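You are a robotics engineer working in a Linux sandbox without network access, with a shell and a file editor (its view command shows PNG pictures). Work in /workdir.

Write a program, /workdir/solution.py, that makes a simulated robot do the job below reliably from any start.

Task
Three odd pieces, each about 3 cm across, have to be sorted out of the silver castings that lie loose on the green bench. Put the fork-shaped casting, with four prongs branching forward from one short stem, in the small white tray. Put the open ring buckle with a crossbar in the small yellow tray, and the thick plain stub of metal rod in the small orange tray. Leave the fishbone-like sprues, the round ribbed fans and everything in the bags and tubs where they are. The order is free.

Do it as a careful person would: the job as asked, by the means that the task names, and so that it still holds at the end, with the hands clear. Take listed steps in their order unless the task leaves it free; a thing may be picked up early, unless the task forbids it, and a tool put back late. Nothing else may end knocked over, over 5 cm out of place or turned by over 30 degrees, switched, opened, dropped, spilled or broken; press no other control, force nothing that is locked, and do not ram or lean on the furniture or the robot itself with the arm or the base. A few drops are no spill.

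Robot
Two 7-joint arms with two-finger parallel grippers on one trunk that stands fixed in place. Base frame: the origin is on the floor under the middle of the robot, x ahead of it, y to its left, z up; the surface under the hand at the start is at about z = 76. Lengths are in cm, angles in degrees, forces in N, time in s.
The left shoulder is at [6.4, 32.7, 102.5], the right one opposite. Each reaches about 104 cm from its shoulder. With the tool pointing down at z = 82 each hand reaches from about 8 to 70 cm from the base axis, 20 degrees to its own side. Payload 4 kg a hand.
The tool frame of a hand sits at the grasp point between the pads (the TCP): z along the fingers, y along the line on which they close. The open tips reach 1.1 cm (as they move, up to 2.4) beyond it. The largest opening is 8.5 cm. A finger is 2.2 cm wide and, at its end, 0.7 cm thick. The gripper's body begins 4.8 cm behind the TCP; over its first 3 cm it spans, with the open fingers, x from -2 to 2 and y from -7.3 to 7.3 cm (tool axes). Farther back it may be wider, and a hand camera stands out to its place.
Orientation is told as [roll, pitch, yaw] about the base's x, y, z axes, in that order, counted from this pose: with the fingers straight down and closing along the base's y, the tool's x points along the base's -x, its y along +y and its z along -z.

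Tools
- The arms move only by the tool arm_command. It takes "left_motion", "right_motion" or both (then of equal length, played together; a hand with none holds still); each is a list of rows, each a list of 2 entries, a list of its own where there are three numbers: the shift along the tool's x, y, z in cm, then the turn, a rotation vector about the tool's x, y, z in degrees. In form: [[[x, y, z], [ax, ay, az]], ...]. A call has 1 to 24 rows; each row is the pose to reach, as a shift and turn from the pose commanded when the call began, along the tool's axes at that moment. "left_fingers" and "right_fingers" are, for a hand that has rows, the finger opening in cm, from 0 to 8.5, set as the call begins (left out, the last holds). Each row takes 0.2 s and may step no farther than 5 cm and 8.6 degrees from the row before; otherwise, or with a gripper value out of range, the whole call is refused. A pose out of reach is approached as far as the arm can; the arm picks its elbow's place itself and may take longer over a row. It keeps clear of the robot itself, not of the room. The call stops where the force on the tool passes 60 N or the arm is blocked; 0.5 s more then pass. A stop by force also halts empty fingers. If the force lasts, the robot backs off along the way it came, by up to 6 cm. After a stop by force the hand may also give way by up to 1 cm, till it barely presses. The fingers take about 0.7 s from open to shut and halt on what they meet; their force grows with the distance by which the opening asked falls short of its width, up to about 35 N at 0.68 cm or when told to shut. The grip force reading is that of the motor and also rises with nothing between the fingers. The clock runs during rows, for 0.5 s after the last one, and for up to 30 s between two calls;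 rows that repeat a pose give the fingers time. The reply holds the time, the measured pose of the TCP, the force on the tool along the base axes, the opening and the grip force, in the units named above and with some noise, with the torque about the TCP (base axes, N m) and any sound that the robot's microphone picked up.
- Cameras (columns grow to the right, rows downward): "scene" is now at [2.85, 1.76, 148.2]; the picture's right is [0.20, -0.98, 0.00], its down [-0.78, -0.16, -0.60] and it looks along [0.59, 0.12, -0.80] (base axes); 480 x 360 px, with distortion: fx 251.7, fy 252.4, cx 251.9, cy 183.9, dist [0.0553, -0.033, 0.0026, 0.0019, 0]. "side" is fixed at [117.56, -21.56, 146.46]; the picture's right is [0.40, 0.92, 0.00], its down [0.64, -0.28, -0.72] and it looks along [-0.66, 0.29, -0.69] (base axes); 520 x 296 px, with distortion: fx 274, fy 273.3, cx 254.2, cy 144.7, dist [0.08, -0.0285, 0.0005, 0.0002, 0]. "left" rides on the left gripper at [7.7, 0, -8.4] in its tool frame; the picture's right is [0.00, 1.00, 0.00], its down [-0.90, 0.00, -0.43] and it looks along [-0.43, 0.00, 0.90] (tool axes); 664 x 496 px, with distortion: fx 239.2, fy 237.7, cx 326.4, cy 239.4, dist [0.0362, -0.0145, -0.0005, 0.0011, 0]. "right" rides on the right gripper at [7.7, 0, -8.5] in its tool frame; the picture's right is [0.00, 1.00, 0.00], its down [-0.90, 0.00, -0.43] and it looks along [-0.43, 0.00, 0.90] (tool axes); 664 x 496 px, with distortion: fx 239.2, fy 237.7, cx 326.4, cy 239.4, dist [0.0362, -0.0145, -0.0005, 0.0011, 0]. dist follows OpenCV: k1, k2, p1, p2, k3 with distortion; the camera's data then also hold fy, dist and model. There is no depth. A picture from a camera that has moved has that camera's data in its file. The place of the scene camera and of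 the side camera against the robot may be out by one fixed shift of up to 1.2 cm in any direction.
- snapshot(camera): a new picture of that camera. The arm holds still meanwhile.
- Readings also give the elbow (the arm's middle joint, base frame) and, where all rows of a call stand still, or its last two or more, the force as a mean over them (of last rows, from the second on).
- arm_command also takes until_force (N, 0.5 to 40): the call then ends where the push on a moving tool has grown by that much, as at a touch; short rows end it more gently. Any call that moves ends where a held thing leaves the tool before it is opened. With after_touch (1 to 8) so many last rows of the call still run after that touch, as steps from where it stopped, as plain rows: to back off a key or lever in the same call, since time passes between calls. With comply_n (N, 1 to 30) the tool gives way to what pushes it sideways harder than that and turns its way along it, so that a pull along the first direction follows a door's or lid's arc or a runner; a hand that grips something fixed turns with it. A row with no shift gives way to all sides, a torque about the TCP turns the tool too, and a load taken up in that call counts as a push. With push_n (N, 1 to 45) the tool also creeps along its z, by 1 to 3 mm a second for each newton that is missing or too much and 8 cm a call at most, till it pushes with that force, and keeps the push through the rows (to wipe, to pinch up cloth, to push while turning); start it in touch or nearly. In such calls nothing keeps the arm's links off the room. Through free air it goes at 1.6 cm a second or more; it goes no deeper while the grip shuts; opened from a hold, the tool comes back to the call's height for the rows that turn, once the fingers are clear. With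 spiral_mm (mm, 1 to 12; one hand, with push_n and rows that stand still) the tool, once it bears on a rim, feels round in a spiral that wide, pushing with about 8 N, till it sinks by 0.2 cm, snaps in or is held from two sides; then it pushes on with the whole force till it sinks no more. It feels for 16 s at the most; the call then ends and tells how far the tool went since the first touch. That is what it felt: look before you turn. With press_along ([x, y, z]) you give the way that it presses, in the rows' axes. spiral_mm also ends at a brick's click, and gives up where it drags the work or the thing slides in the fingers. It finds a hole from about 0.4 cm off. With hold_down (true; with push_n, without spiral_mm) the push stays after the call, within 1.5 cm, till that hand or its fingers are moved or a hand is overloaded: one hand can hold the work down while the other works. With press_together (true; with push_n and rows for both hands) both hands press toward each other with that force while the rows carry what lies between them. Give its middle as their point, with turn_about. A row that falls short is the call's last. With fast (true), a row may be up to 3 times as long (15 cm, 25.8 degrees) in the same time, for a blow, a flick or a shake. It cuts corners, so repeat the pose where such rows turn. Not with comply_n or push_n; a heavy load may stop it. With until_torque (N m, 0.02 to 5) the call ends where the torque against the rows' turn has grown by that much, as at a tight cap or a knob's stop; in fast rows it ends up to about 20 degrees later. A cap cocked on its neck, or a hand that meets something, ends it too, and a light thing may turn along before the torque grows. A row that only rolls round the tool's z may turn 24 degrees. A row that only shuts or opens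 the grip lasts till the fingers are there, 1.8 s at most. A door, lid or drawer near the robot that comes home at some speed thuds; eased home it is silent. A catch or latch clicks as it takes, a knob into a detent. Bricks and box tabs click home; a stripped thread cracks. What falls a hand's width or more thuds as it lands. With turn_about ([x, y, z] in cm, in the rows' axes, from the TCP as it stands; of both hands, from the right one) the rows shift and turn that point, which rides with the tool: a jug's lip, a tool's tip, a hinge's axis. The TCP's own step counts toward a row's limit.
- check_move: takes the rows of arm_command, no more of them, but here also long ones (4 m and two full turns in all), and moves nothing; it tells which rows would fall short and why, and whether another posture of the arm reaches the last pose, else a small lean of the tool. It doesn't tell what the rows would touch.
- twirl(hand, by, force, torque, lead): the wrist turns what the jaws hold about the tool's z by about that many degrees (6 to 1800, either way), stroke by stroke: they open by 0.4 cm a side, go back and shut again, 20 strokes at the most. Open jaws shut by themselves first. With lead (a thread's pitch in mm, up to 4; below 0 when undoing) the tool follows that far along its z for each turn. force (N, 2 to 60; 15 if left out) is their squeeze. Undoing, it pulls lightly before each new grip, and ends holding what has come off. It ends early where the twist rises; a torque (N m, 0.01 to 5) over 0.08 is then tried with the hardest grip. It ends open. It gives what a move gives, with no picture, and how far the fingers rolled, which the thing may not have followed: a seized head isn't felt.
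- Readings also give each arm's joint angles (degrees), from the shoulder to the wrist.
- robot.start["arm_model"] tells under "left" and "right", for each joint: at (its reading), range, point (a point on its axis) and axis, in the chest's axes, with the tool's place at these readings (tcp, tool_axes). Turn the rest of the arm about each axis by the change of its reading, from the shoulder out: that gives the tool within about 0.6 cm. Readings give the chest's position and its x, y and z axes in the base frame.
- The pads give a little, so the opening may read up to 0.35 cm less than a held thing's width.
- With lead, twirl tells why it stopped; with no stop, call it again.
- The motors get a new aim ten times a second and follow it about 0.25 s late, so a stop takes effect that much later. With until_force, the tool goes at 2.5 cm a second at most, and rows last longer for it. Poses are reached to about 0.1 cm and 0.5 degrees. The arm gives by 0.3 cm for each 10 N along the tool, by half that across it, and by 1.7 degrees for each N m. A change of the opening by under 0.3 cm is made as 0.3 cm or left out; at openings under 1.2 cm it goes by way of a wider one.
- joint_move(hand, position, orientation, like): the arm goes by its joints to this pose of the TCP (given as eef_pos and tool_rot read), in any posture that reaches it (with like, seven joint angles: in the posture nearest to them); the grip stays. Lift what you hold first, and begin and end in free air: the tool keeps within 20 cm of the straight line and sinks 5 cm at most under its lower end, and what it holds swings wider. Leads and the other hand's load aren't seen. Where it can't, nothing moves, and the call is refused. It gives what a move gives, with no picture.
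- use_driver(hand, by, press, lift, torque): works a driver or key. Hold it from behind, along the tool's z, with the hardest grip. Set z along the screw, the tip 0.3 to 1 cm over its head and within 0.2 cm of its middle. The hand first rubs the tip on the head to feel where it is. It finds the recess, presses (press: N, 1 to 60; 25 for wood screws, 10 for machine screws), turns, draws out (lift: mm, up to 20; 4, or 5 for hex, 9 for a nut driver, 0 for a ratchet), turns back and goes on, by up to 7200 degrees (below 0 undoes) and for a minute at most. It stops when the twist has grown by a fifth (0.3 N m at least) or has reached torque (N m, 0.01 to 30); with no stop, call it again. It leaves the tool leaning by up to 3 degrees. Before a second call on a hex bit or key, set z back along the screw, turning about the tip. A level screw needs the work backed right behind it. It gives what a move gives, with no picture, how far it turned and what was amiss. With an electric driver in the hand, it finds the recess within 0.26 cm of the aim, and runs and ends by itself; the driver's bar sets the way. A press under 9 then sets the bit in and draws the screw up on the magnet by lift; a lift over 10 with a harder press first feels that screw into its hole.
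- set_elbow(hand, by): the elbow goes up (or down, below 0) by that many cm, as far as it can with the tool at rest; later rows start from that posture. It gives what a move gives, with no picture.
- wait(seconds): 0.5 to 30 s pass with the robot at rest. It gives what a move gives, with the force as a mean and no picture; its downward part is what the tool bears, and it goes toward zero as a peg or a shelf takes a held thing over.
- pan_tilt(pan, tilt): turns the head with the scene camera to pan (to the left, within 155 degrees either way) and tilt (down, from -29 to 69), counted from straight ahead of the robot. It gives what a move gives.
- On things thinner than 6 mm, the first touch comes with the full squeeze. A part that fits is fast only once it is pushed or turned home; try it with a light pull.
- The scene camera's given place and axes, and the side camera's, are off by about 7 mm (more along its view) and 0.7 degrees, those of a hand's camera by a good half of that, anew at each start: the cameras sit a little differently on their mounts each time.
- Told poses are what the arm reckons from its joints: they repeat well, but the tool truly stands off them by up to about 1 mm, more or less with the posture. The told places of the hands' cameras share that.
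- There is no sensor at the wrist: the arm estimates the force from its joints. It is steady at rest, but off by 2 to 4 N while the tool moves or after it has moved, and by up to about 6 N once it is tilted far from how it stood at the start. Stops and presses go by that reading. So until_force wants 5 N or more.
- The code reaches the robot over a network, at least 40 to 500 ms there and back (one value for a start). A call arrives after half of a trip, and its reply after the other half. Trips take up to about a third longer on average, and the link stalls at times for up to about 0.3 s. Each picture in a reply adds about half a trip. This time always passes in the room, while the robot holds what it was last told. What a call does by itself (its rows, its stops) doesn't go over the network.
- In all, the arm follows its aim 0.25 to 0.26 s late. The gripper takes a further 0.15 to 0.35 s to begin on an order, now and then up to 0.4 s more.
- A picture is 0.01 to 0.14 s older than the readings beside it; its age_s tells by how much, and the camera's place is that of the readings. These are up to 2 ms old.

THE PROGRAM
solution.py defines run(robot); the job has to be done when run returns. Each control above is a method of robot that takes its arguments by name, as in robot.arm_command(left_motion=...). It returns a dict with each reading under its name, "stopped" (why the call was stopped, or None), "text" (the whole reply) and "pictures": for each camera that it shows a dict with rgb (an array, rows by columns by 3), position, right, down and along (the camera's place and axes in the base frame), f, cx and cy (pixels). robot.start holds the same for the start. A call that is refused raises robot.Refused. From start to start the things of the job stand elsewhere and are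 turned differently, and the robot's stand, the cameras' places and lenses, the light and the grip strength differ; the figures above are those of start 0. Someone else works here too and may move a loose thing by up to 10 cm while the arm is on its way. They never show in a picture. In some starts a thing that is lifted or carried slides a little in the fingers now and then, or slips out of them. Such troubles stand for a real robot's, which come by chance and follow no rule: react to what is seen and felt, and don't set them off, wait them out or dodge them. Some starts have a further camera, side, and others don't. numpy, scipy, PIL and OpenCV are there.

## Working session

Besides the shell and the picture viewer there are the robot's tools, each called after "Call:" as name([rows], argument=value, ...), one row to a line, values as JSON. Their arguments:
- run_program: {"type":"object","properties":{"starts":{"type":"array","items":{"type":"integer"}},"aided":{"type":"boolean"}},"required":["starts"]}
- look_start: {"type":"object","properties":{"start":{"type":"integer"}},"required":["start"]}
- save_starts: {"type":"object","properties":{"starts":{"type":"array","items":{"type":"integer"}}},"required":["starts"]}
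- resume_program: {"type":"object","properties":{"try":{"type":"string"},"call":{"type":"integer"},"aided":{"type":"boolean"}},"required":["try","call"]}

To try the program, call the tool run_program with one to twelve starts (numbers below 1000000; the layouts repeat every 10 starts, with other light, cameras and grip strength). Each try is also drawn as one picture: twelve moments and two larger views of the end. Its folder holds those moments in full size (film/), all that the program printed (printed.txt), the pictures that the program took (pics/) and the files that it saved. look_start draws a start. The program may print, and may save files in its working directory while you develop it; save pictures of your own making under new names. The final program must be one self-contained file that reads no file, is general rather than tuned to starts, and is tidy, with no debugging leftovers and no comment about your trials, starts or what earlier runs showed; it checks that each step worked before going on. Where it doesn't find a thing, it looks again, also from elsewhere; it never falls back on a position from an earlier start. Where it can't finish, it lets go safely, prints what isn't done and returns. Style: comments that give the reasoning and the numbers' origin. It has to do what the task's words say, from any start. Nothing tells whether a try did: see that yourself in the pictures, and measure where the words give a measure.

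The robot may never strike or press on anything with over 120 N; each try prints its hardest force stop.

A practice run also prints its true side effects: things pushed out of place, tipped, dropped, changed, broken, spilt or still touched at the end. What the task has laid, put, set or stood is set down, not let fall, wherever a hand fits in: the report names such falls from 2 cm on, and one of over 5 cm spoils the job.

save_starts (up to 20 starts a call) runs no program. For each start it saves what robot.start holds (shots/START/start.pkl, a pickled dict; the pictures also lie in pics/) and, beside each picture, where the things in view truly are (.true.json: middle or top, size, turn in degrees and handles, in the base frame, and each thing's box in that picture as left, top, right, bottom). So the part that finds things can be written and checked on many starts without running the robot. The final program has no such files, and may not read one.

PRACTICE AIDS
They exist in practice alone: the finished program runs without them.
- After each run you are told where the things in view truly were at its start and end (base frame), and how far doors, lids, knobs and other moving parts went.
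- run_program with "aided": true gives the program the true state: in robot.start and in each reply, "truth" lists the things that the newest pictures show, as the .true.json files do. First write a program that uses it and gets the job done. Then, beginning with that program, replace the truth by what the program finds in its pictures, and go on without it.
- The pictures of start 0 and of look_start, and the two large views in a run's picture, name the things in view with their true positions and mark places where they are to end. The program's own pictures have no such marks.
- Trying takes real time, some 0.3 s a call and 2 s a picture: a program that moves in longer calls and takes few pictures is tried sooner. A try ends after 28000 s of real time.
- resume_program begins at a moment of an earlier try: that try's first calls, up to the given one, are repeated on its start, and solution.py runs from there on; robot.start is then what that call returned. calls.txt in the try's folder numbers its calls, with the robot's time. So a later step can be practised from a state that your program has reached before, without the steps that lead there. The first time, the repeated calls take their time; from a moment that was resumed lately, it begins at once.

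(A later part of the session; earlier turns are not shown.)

View /workdir/view/right0.png

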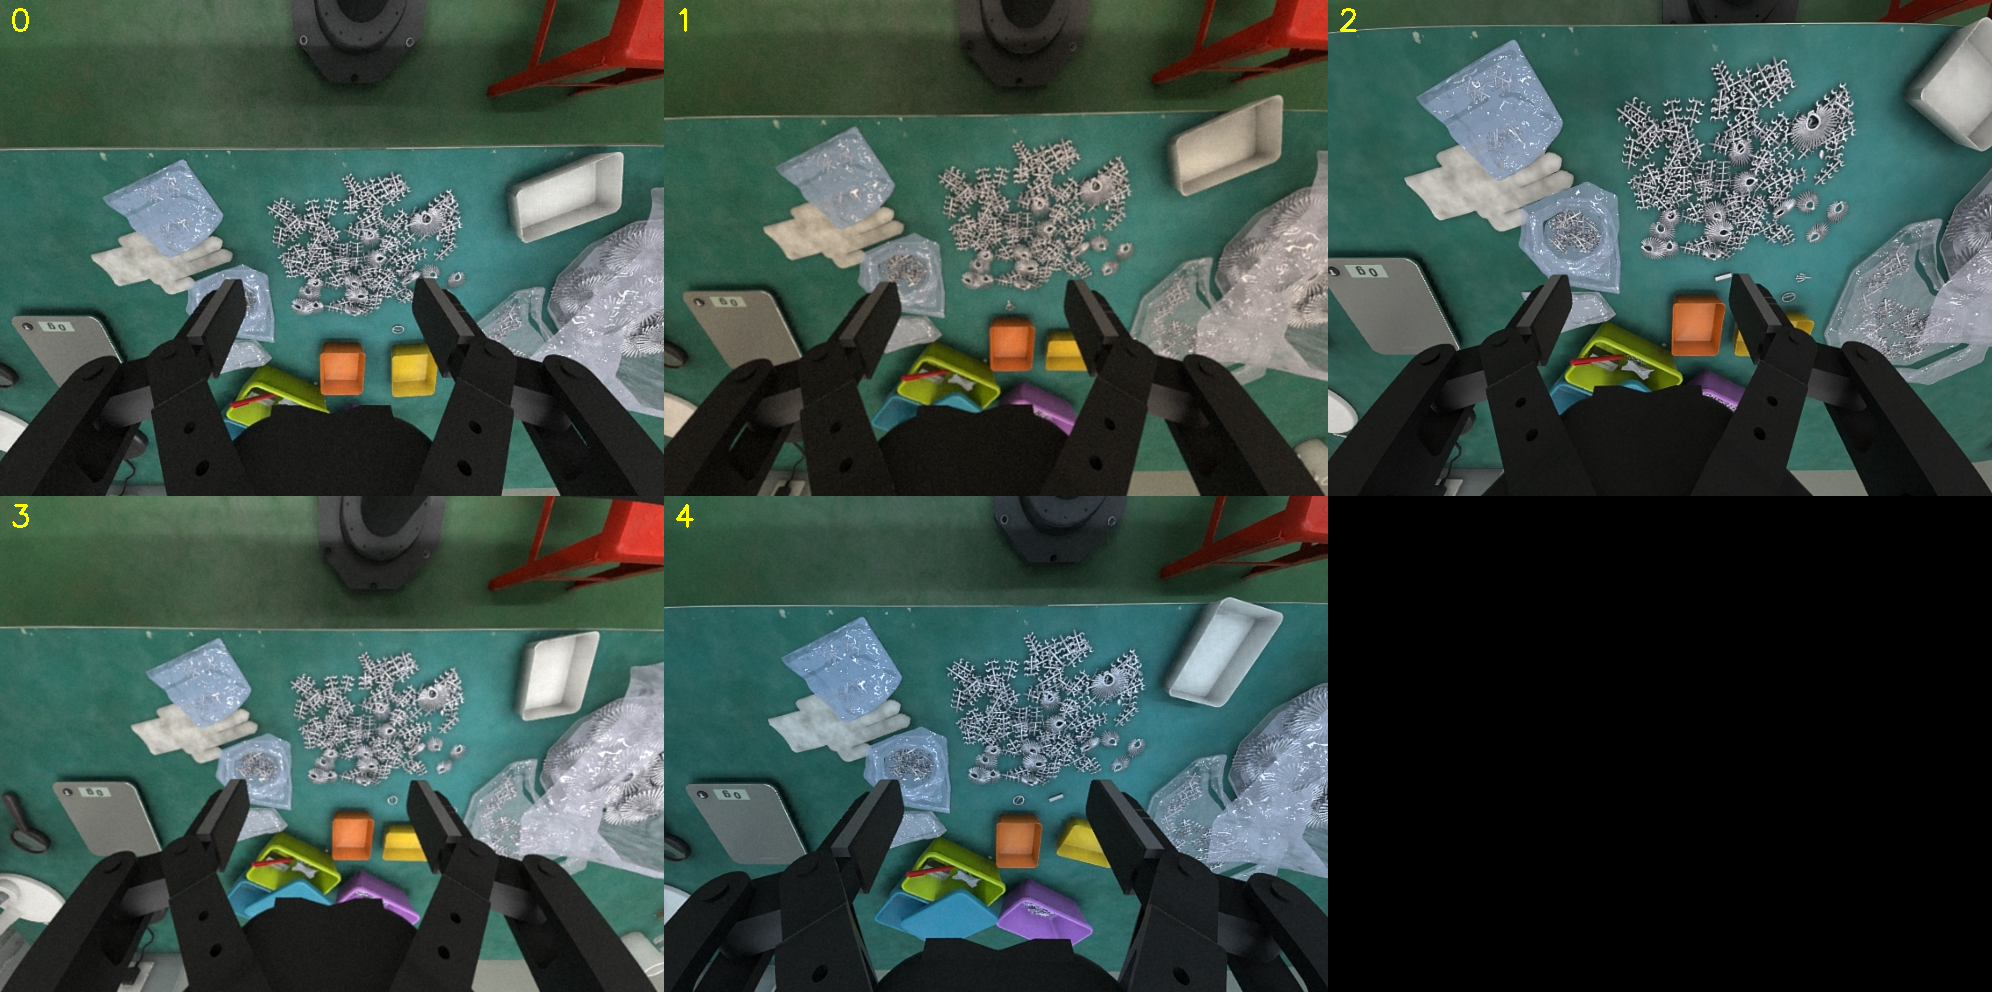

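View /workdir/view/right1.png

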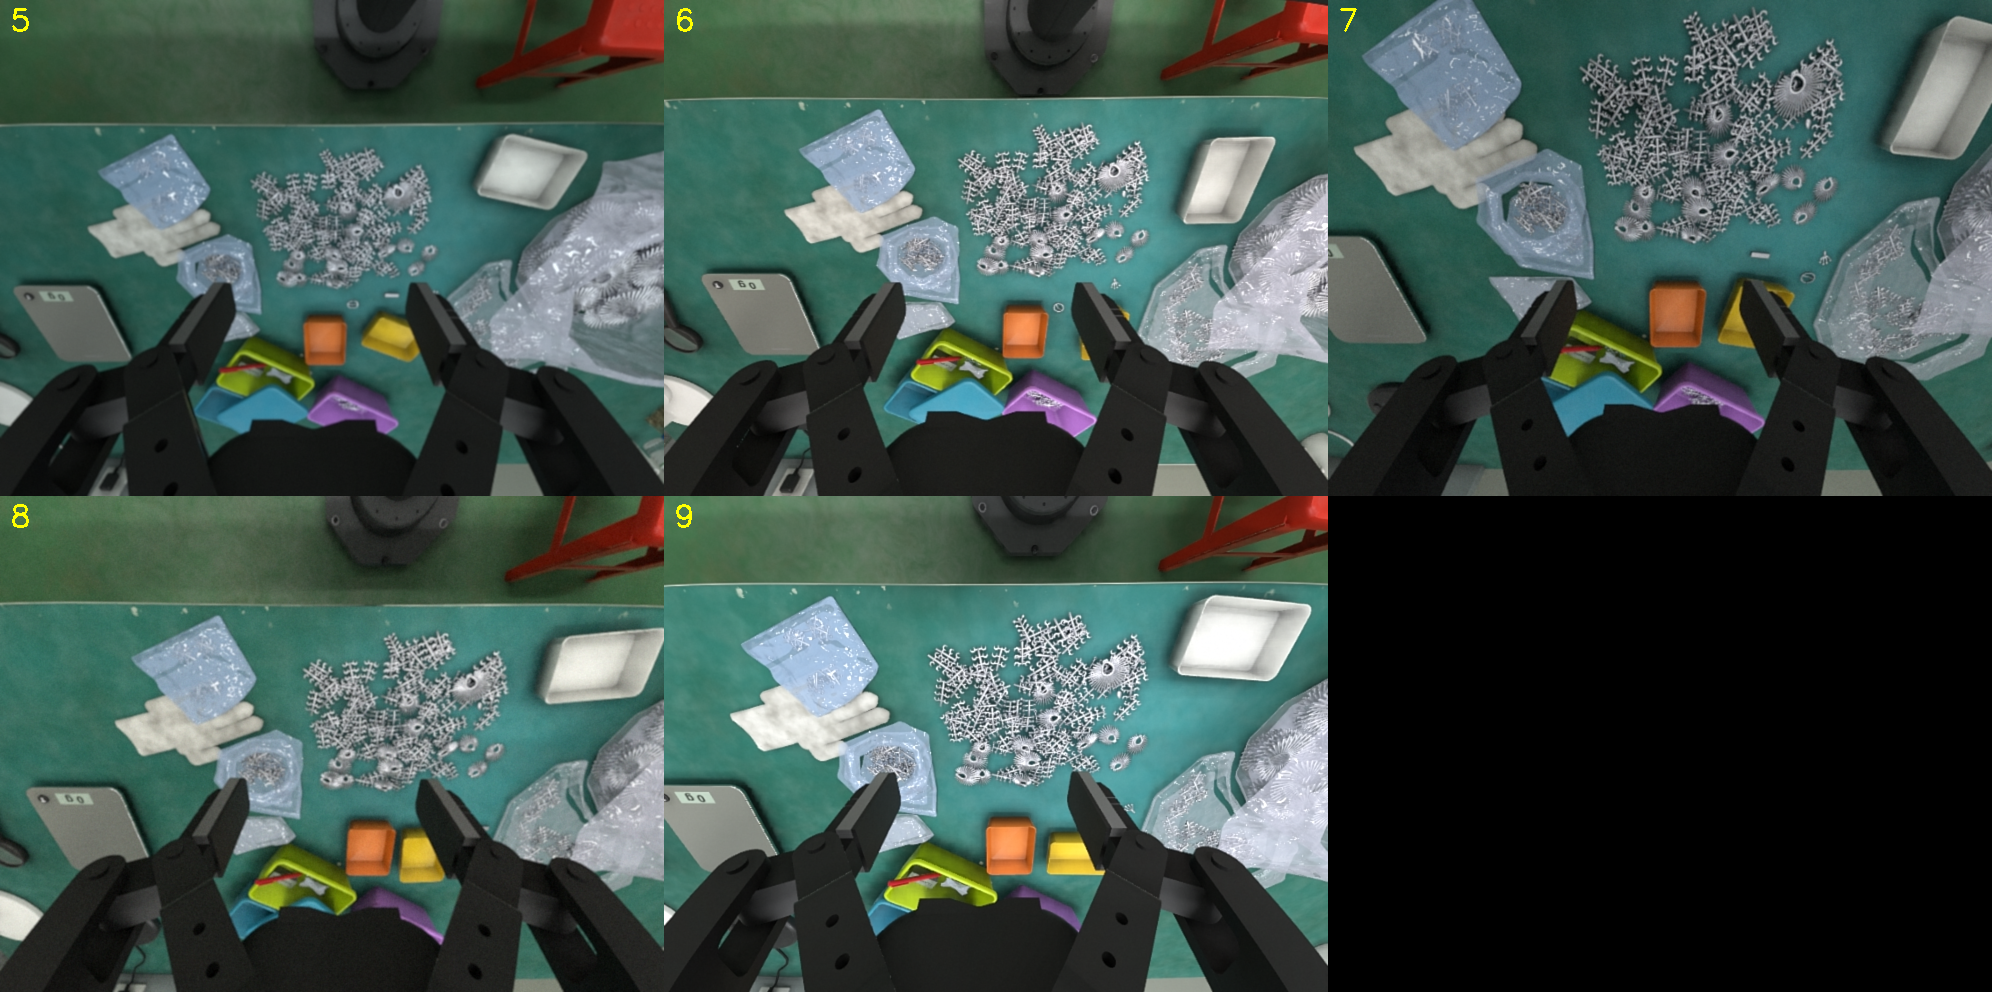

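```bash
cd /workdir; python3 -c "
import pickle,json,glob,cv2,numpy as np
ims=[]
for i in range(12):
    s=pickle.load(open(f'shots/{i}/start.pkl','rb'))
    im=s['pictures']['scene']['rgb'][:, :, ::-1].copy()
    cv2.putText(im,str(i),(10,30),0,1,(0,255,255),2)
    ims.append(im)
    print(i, s['head pan, tilt'], s['pictures']['scene']['position'], s['pictures']['right']['f'], s['pictures']['right']['position']-s['right_eef_pos'], s['pictures']['left']['position']-s['left_eef_pos'], s['pictures']['right']['along'], s['chest position'])
cv2.imwrite(f'view/scene.png',np.vstack([np.hstack(ims[k*4:k*4+4]) for k in range(3)]))
"
```

```text
0 [11.8, 52.9] [  2.85   1.76 148.2 ] 239.2 [-7.75 -0.02  8.46] [-7.69  0.06  8.44] [ 0.4296 -0.0012 -0.903 ] [0.01, 0.01, 102.47]
1 [21.5, 49.8] [  2.79   3.31 148.68] 239.2 [-7.66 -0.02  8.5 ] [-7.73 -0.04  8.44] [ 4.299e-01 -4.000e-04 -9.029e-01] [0.0, 0.02, 102.48]
2 [0.5, 53.2] [3.0000e+00 7.0000e-02 1.4816e+02] 239.2 [-7.72 -0.02  8.46] [-7.72  0.08  8.44] [ 4.32e-01 -2.00e-04 -9.02e-01] [0.01, -0.01, 102.48]
3 [19.8, 59.2] [  1.72   2.64 147.29] 239.2 [-7.7   0.03  8.46] [-7.62 -0.06  8.42] [ 4.326e-01 -5.000e-04 -9.016e-01] [0.02, -0.01, 102.47]
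4 [-16.0, 48.8] [  3.18  -2.52 148.83] 239.2 [-7.7  -0.03  8.48] [-7.73  0.    8.44] [ 4.319e-01 -7.000e-04 -9.020e-01] [0.0, -0.01, 102.5]
5 [12.2, 59.1] [  2.03   1.65 147.31] 239.2 [-7.75 -0.03  8.5 ] [-7.67  0.1   8.4 ] [ 0.4312  0.0024 -0.9023] [0.01, 0.01, 102.48]
6 [17.2, 50.0] [  3.     2.66 148.65] 239.2 [-7.71  0.06  8.49] [-7.57  0.02  8.43] [ 4.299e-01 -2.000e-04 -9.030e-01] [-0.0, -0.0, 102.48]
7 [18.8, 47.1] [  3.23   3.   149.11] 239.2 [-7.65 -0.07  8.5 ] [-7.76 -0.02  8.39] [ 4.296e-01  8.000e-04 -9.030e-01] [0.01, -0.0, 102.47]
8 [2.3, 47.6] [  3.67   0.38 149.02] 239.2 [-7.63  0.02  8.48] [-7.7  -0.08  8.39] [ 0.4323 -0.     -0.9017] [-0.01, 0.0, 102.47]
9 [16.4, 52.0] [  2.79   2.47 148.34] 239.2 [-7.66  0.06  8.47] [-7.63 -0.05  8.41] [ 0.4303 -0.     -0.9026] [0.01, 0.0, 102.47]
10 [11.9, 43.4] [  3.91   1.99 149.72] 239.2 [-7.66  0.04  8.51] [-7.71 -0.06  8.41] [ 4.293e-01  3.000e-04 -9.031e-01] [0.0, -0.01, 102.49]
11 [20.9, 54.5] [  2.28   3.   147.96] 239.2 [-7.64  0.06  8.47] [-7.65 -0.04  8.41] [ 4.319e-01  7.000e-04 -9.019e-01] [-0.0, 0.02, 102.51]
```

View /workdir/view/scene.png

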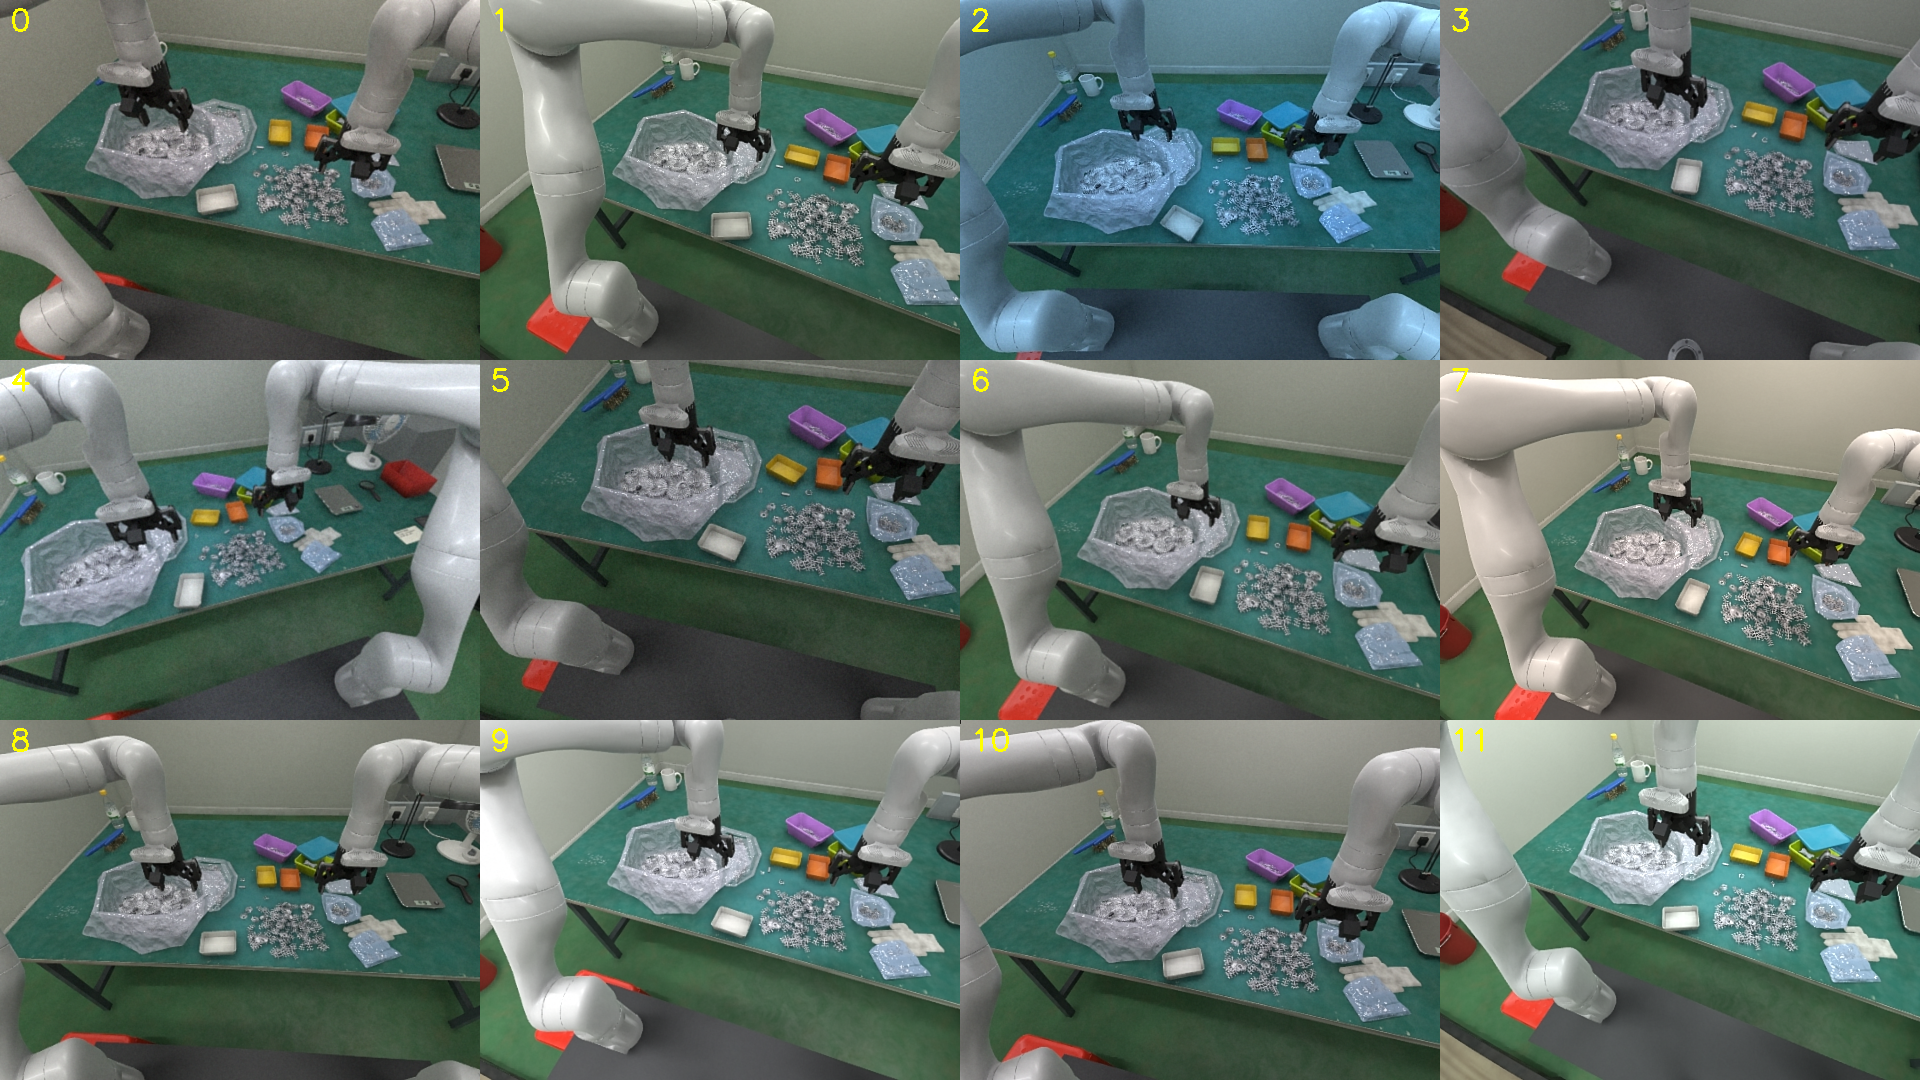

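View /workdir/view/left1.png

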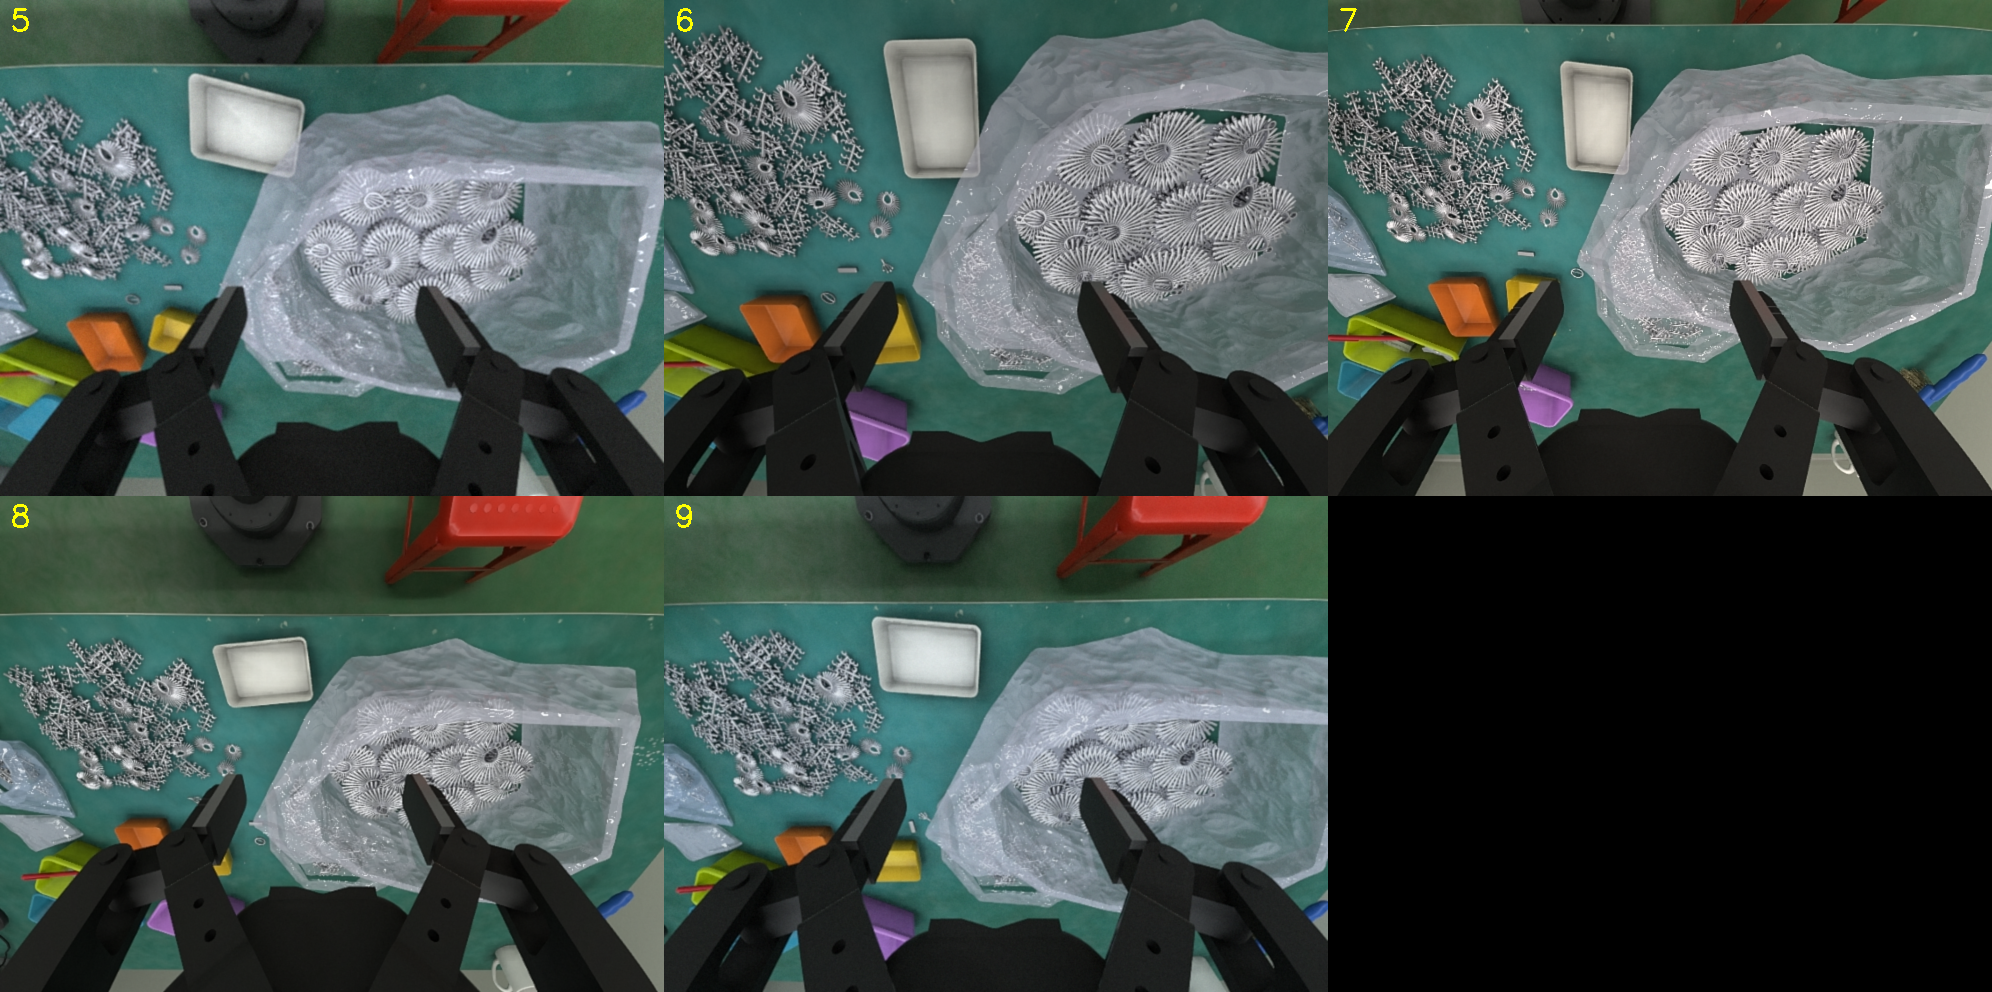

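```bash
cd /workdir; python3 -c "
import pickle
for i in range(20):
    s=pickle.load(open(f'shots/{i}/start.pkl','rb'))
    print(i,[(c,p['f'],p['cx'],p['cy'],p['dist'][0]) for c,p in s['pictures'].items()], s['left_joint angles'], s['right_joint angles'])
"
cat > solution.py <<'EOF'
import numpy as np, time, pickle
from scipy.spatial.transform import Rotation as Rot
R0=np.diag([-1.,1,-1])
def ori(yaw,tilt=(0,0)):
    t=np.radians(tilt)
    return Rot.from_rotvec([t[1],-t[0],0]).as_matrix()@Rot.from_euler('z',yaw,degrees=True).as_matrix()@R0
class A:
    def __init__(s,robot):
        s.r=robot; s.last=robot.start; s.par={'left':np.zeros(3),'right':np.zeros(3)}
    def pose(s,h):
        return np.array(s.last[h+'_eef_pos']),Rot.from_euler('xyz',s.last[h+'_tool_rot'],degrees=True).as_matrix()@R0
    def go(s,h,p,yaw,tilt=(0,0),fingers=None,**kw):
        p0,_=s.pose(h); a0=s.par[h]; a1=np.array([yaw,*tilt],float); p=np.array(p,float)
        n=int(max(1,np.ceil(np.linalg.norm(p-p0)/4),np.ceil((abs(a1[0]-a0[0])+np.linalg.norm(a1[1:]-a0[1:]))/7.5)))
        way=[(p0+(p-p0)*k/n,ori((a0+(a1-a0)*k/n)[0],(a0+(a1-a0)*k/n)[1:])) for k in range(1,n+1)]
        while way:
            pc,Rc=s.pose(h)
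            rows=[[list(map(float,Rc.T@(q-pc))),list(map(float,Rot.from_matrix(Rc.T@R).as_rotvec(degrees=True)))] for q,R in way[:22]]
            way=way[22:]
            k={h+'_motion':rows}
            if fingers is not None: k[h+'_fingers']=fingers
            t=time.time()
            s.last=s.r.arm_command(**k,**kw)
            print('go',h,p,yaw,tilt,'->',s.last[h+'_eef_pos'],s.last[h+'_tool_rot'],s.last[h+'_joint angles'],s.last['stopped'],list(s.last['pictures']),s.last['time_s'],round(time.time()-t,1))
        s.par[h]=a1
def run(robot):
    print([x for x in dir(robot) if not x.startswith('_')])
    a=A(robot)
    T={t['name']:t for t in robot.start['truth']} if isinstance(robot.start['truth'],list) else None
    print(str(robot.start['truth'])[:600])
    a.go('left',[40,40,112],0)
    print(a.last['text'])
    r=robot.check_move(right_motion=[[[-20,0,0],[0,0,0]],[[-30,0,10],[0,0,0]],[[-40,0,20],[0,0,0]]])
    print({k:v for k,v in r.items() if k!='pictures'})
    a.go('right',[55,-10,100],-180)
    a.go('right',[68,-5,95],-180,(25,0))
    r=robot.snapshot(camera='right'); print(r['text'],list(r['pictures']))
    a.go('right',[68,8,95],-180,(25,0))
    a.go('right',[70,3,84],-180,(25,0))
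    a.go('right',[70,13,84],-180,(25,8))
    a.go('right',[70,13,84],-180,(25,8),fingers=3.5)
    a.go('right',[70,13,84],-180,(25,8),fingers=0)
    a.go('right',[60,-10,100],-180,(25,0),fingers=8.5)
    a.go('right',[40,-40,105],-180,(0,0))
    a.go('left',[50,20,108],180)
    a.go('left',[68,12,98],180,(25,0))
    a.go('left',[50,10,98],180,(25,0))
EOF
```

```text
0 [('scene', 251.7, 251.9, 183.9, np.float64(0.0553)), ('right', 239.2, 326.4, 239.4, np.float64(0.0362)), ('left', 239.2, 326.4, 239.4, np.float64(0.0362)), ('side', 274.0, 254.2, 144.7, np.float64(0.08))] [129.1, -43.0, 74.6, 86.8, 42.4, 102.8, 131.6] [10.5, 22.1, -28.1, 83.9, 10.5, 76.6, 140.8]
1 [('scene', 246.2, 251.9, 183.9, np.float64(0.0553)), ('right', 239.2, 326.4, 239.4, np.float64(0.0362)), ('left', 239.2, 326.4, 239.4, np.float64(0.0362)), ('side', 398.5, 254.2, 144.7, np.float64(0.08))] [-16.8, 30.6, -51.9, 84.2, 24.2, 77.0, 143.4] [1.5, 21.4, -38.6, 82.6, 13.3, 80.6, 139.6]
2 [('scene', 212.1, 251.9, 183.9, np.float64(0.0553)), ('right', 239.2, 326.4, 239.4, np.float64(0.0362)), ('left', 239.2, 326.4, 239.4, np.float64(0.0362)), ('side', 284.9, 254.2, 144.7, np.float64(0.08))] [-5.3, 26.7, -36.5, 76.4, 15.6, 81.9, 149.5] [-33.2, 33.4, -70.5, 89.3, 31.8, 79.8, 139.8]
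3 [('scene', 235.6, 251.9, 183.9, np.float64(0.0553)), ('right', 239.2, 326.4, 239.4, np.float64(0.0362)), ('left', 239.2, 326.4, 239.4, np.float64(0.0362)), ('side', 360.8, 254.2, 144.7, np.float64(0.08))] [3.1, 9.9, -19.9, 90.1, 3.5, 80.6, 156.6] [-22.3, 18.7, -60.3, 85.7, 16.2, 84.9, 141.9]
4 [('scene', 212.7, 251.9, 183.9, np.float64(0.0553)), ('right', 239.2, 326.4, 239.4, np.float64(0.0362)), ('left', 239.2, 326.4, 239.4, np.float64(0.0362)), ('side', 378.9, 254.2, 144.7, np.float64(0.08))] [12.0, 20.8, -26.7, 77.0, 9.3, 84.3, 141.9] [-26.4, 32.2, -67.7, 79.6, 29.6, 87.3, 140.6]
5 [('scene', 255.8, 251.9, 183.9, np.float64(0.0553)), ('right', 239.2, 326.4, 239.4, np.float64(0.0362)), ('left', 239.2, 326.4, 239.4, np.float64(0.0362)), ('side', 314.0, 254.2, 144.7, np.float64(0.08))] [-7.0, 22.2, -29.0, 85.3, 10.9, 75.2, 157.1] [-11.7, 16.4, -45.9, 85.7, 11.6, 82.9, 145.7]
6 [('scene', 232.2, 251.9, 183.9, np.float64(0.0553)), ('right', 239.2, 326.4, 239.4, np.float64(0.0362)), ('left', 239.2, 326.4, 239.4, np.float64(0.0362)), ('side', 373.6, 254.2, 144.7, np.float64(0.08))] [-9.5, 26.4, -36.9, 86.0, 16.2, 73.0, 150.7] [-30.8, 21.9, -71.8, 89.4, 20.9, 83.8, 138.0]
7 [('scene', 212.6, 251.9, 183.9, np.float64(0.0553)), ('right', 239.2, 326.4, 239.4, np.float64(0.0362)), ('left', 239.2, 326.4, 239.4, np.float64(0.0362)), ('side', 398.5, 254.2, 144.7, np.float64(0.08))] [-14.9, 23.4, -42.4, 79.2, 15.6, 83.3, 153.0] [-4.6, 31.5, -41.2, 78.6, 20.7, 77.5, 143.2]
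8 [('scene', 223.9, 251.9, 183.9, np.float64(0.0553)), ('right', 239.2, 326.4, 239.4, np.float64(0.0362)), ('left', 239.2, 326.4, 239.4, np.float64(0.0362)), ('side', 288.7, 254.2, 144.7, np.float64(0.08))] [-29.3, 33.9, -71.4, 82.9, 32.0, 85.7, 138.8] [-18.8, 29.9, -55.3, 80.9, 24.5, 81.6, 143.7]
9 [('scene', 235.2, 251.9, 183.9, np.float64(0.0553)), ('right', 239.2, 326.4, 239.4, np.float64(0.0362)), ('left', 239.2, 326.4, 239.4, np.float64(0.0362)), ('side', 327.0, 254.2, 144.7, np.float64(0.08))] [-17.7, 28.1, -50.0, 83.7, 21.6, 78.2, 146.6] [-7.5, 31.7, -45.7, 77.7, 22.5, 79.8, 142.3]
10 [('scene', 251.3, 251.9, 183.9, np.float64(0.0553)), ('right', 239.2, 326.4, 239.4, np.float64(0.0362)), ('left', 239.2, 326.4, 239.4, np.float64(0.0362)), ('side', 398.5, 254.2, 144.7, np.float64(0.08))] [-36.3, 29.9, -74.1, 81.3, 28.6, 89.7, 144.4] [0.2, 20.3, -38.8, 82.4, 12.6, 81.8, 141.0]
11 [('scene', 220.3, 251.9, 183.9, np.float64(0.0553)), ('right', 239.2, 326.4, 239.4, np.float64(0.0362)), ('left', 239.2, 326.4, 239.4, np.float64(0.0362)), ('side', 398.5, 254.2, 144.7, np.float64(0.08))] [-27.6, 18.0, -64.8, 85.8, 16.4, 86.3, 142.9] [-6.9, 16.3, -40.2, 87.0, 10.6, 80.5, 146.1]
12 [('scene', 255.4, 251.9, 183.9, np.float64(0.0553)), ('right', 239.2, 326.4, 239.4, np.float64(0.0362)), ('left', 239.2, 326.4, 239.4, np.float64(0.0362)), ('side', 314.0, 254.2, 144.7, np.float64(0.08))] [-2.8, 30.8, -40.1, 74.4, 19.5, 81.5, 144.0] [-39.1, 33.9, -83.1, 80.8, 33.9, 93.8, 139.9]
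13 [('scene', 214.2, 251.9, 183.9, np.float64(0.0553)), ('right', 239.2, 326.4, 239.4, np.float64(0.0362)), ('left', 239.2, 326.4, 239.4, np.float64(0.0362)), ('side', 290.5, 254.2, 144.7, np.float64(0.08))] [-10.2, 20.3, -28.5, 89.5, 10.0, 72.7, 160.2] [0.4, 20.6, -39.7, 80.4, 13.0, 83.6, 140.3]
14 [('scene', 222.9, 251.9, 183.9, np.float64(0.0553)), ('right', 239.2, 326.4, 239.4, np.float64(0.0362)), ('left', 239.2, 326.4, 239.4, np.float64(0.0362)), ('side', 267.3, 254.2, 144.7, np.float64(0.08))] [-15.2, 23.5, -60.4, 82.9, 20.3, 85.3, 135.2] [-15.2, 14.4, -47.5, 83.3, 10.6, 86.9, 148.1]
15 [('scene', 219.1, 251.9, 183.9, np.float64(0.0553)), ('right', 239.2, 326.4, 239.4, np.float64(0.0362)), ('left', 239.2, 326.4, 239.4, np.float64(0.0362)), ('side', 398.5, 254.2, 144.7, np.float64(0.08))] [-5.7, 25.9, -35.9, 76.8, 15.0, 82.0, 150.6] [-38.2, 33.5, -82.0, 80.1, 33.2, 93.9, 140.3]
16 [('scene', 216.1, 251.9, 183.9, np.float64(0.0553)), ('right', 239.2, 326.4, 239.4, np.float64(0.0362)), ('left', 239.2, 326.4, 239.4, np.float64(0.0362)), ('side', 317.9, 254.2, 144.7, np.float64(0.08))] [-8.7, 24.6, -35.1, 83.3, 14.3, 76.4, 152.7] [-9.9, 17.4, -44.6, 88.3, 12.3, 79.2, 144.3]
17 [('scene', 242.6, 251.9, 183.9, np.float64(0.0553)), ('right', 239.2, 326.4, 239.4, np.float64(0.0362)), ('left', 239.2, 326.4, 239.4, np.float64(0.0362)), ('side', 398.5, 254.2, 144.7, np.float64(0.08))] [-38.6, 26.9, -86.4, 88.7, 26.9, 89.5, 132.4] [-15.6, 15.4, -48.6, 85.5, 11.5, 84.2, 146.7]
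18 [('scene', 234.9, 251.9, 183.9, np.float64(0.0553)), ('right', 239.2, 326.4, 239.4, np.float64(0.0362)), ('left', 239.2, 326.4, 239.4, np.float64(0.0362)), ('side', 398.5, 254.2, 144.7, np.float64(0.08))] [-29.2, 23.3, -55.8, 84.5, 19.3, 82.3, 153.0] [-1.6, 20.3, -40.9, 82.2, 13.2, 82.4, 140.7]
19 [('scene', 221.3, 251.9, 183.9, np.float64(0.0553)), ('right', 239.2, 326.4, 239.4, np.float64(0.0362)), ('left', 239.2, 326.4, 239.4, np.float64(0.0362)), ('side', 301.8, 254.2, 144.7, np.float64(0.08))] [-34.8, 27.8, -70.8, 78.8, 26.2, 91.2, 146.9] [-1.5, 20.0, -39.4, 85.2, 12.6, 79.4, 141.4]
```

Call:
run_program(starts=[0], aided=true)

```text
start 0: the program ran to its end; ended at 32 s after 17 calls; force stops 0; side effects: none; picture: runs/002_start0/film.png
truly, at the start (base frame, cm): four-prong sprue middle [72.4, 15.4, 76.2], turned 174.0 degrees; sorting tray middle [47.0, 22.7, 77.6], turned 114.0 degrees; runner stub middle [75.5, 13.5, 76.3], turned -87.0 degrees; sorting tray middle [84.0, -8.0, 77.6], turned 0.0 degrees; ring buckle middle [74.3, 3.2, 76.2], turned -93.0 degrees; sorting tray middle [84.4, 6.9, 77.6], turned -174.0 degrees; long stud sprue middle [51.7, -11.2, 77.7], turned -162.0 degrees; short hoop sprue middle [48.1, -7.4, 76.8], turned -175.0 degrees; bud sprue middle [45.1, -7.3, 76.5], turned 31.0 degrees; hoop sprue middle [53.3, -12.6, 77.7], turned -30.0 degrees; hoop sprue middle [50.7, -14.1, 77.1], turned -97.0 degrees; short hoop sprue middle [48.7, -13.1, 76.6], turned 12.0 degrees; short hoop sprue middle [50.8, -16.5, 77.4], turned -51.0 degrees; short hoop sprue middle [46.7, -4.0, 77.0], turned 46.0 degrees; short hoop sprue middle [48.8, -10.5, 76.2], turned -13.0 degrees; hoop sprue middle [47.7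, -6.3, 76.4], turned -66.0 degrees
truly, at the end (base frame, cm): four-prong sprue middle [72.4, 15.4, 76.2], turned 174.0 degrees; sorting tray middle [47.0, 22.7, 77.6], turned 114.0 degrees; runner stub middle [75.5, 13.5, 76.3], turned -87.0 degrees; sorting tray middle [84.0, -8.0, 77.6], turned 0.0 degrees; ring buckle middle [74.3, 3.2, 76.2], turned -93.0 degrees; sorting tray middle [84.4, 6.9, 77.6], turned -174.0 degrees; short hoop sprue middle [48.4, 7.5, 77.2], turned 62.0 degrees; hoop sprue middle [51.6, 7.9, 77.1], turned -58.0 degrees; fine-ribbed fan pendant middle [50.9, 4.7, 77.4], turned -151.0 degrees; hoop sprue middle [48.8, 7.0, 76.6], turned -22.0 degrees; hoop sprue middle [47.7, 6.3, 76.7], turned -49.0 degrees; short hoop sprue middle [50.5, 8.4, 76.2], turned -18.0 degrees; short hoop sprue middle [53.1, 8.7, 76.4], turned -169.0 degrees; bud sprue middle [51.0, 6.4, 76.4], turned -162.0 degrees; hoop sprue middle [51.0, 3.2, 76.7], turned 107.0 degrees; hoop sprue middle [56.3, 8.7, 76.4], turned -33.0 degrees
ze': [3.4, 2.3, 0.4], 'yaw': -51.0, 'tilt': 19, 'foot_top_z': [76.8, 78.0]}, {'name': 'short hoop sprue', 'centre': [46.7, -4.0, 77.0], 'size': [3.4, 2.3, 0.4], 'yaw': 46.0, 'tilt': 18, 'foot_top_z': [76.4, 77.6]}, {'name': 'short hoop sprue', 'centre': [48.8, -10.5, 76.2], 'size': [3.4, 2.3, 0.4], 'yaw': -13.0, 'tilt': 0, 'foot_top_z': [76.0, 76.4]}, {'name': 'hoop sprue', 'centre': [47.7, -6.3, 76.4], 'size': [4.5, 2.3, 0.4], 'yaw': -66.0, 'tilt': 13, 'foot_top_z': [76.0, 76.9]}]}
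go right [ 55. -10. 100.] -180 (0, 0) -> [54.13, -10.11, 100.27] [0.0, 0.1, -165.1] [29.8, 32.4, 8.1, 70.3, -4.5, 77.6, -7.1] None [] 6.4 5.3
go right [ 55. -10. 100.] -180 (0, 0) -> [55.01, -9.98, 99.99] [-0.1, -0.2, -179.7] [32.1, 33.9, 13.2, 68.4, -7.7, 78.6, -19.2] None [] 7.5 2.1
go right [68. -5. 95.] -180 (25, 0) -> [68.07, -5.09, 94.96] [0.0, 25.1, 179.8] [39.2, 40.7, 18.2, 72.0, -0.4, 46.2, -27.5] None [] 9.8 2.8
taken ['right']
go right [68.  8. 95.] -180 (25, 0) -> [68.0, 8.03, 95.02] [0.2, 25.1, 179.8] [47.3, 52.0, 19.6, 49.2, -0.1, 60.3, -37.8] None [] 11.4 2.0
go right [70.  3. 84.] -180 (25, 0) -> [69.91, 3.07, 84.0] [0.1, 25.1, -179.6] [43.2, 55.5, 17.9, 63.2, -0.6, 41.7, -34.9] None [] 13.6 2.6
go right [70. 13. 84.] -180 (25, 8) -> [70.02, 12.98, 84.0] [-8.5, 24.9, 177.8] [44.7, 60.8, 14.7, 51.1, -4.2, 44.4, -38.2] None [] 14.8 8.1
go right [70. 13. 84.] -180 (25, 8) -> [69.97, 13.03, 84.02] [-8.6, 24.9, 178.3] [44.6, 60.6, 14.4, 51.3, -4.2, 44.2, -37.5] None [] 16.2 19.3
go right [70. 13. 84.] -180 (25, 8) -> [69.98, 13.03, 84.04] [-8.6, 24.9, 178.3] [44.6, 60.6, 14.4, 51.3, -4.2, 44.2, -37.5] None [] 17.5 14.5
go right [ 60. -10. 100.] -180 (25, 0) -> [60.05, -10.06, 100.01] [-0.4, 25.0, 179.7] [41.2, 25.6, 18.4, 88.6, 3.8, 44.2, -28.5] None [] 19.9 9.1
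go right [ 40. -40. 105.] -180 (0, 0) -> [39.94, -39.96, 105.19] [0.3, 0.0, -179.9] [10.5, 5.6, 24.6, 100.0, -2.1, 74.8, 14.6] None [] 22.8 3.2
go left [ 50.  20. 108.] 180 (0, 0) -> [49.11, 21.69, 108.36] [0.0, -0.2, 165.0] [159.4, -23.8, 129.3, 78.3, 18.3, 86.5, -13.9] None [] 27.8 5.1
go left [ 50.  20. 108.] 180 (0, 0) -> [50.03, 19.93, 108.0] [0.1, 0.3, 179.9] [162.2, -25.7, 129.1, 76.8, 19.8, 86.3, -31.4] None [] 28.8 2.0
go left [68. 12. 98.] 180 (25, 0) -> [67.94, 11.92, 97.95] [0.1, 24.6, 180.0] [174.7, -42.4, 130.0, 77.1, 52.4, 58.8, -53.2] None [] 30.6 2.8
go left [50. 10. 98.] 180 (25, 0) -> [49.98, 10.12, 97.87] [-0.2, 25.5, 179.8] [169.4, -26.4, 117.9, 107.9, 55.1, 52.9, -77.6] None [] 32.4 2.3
```

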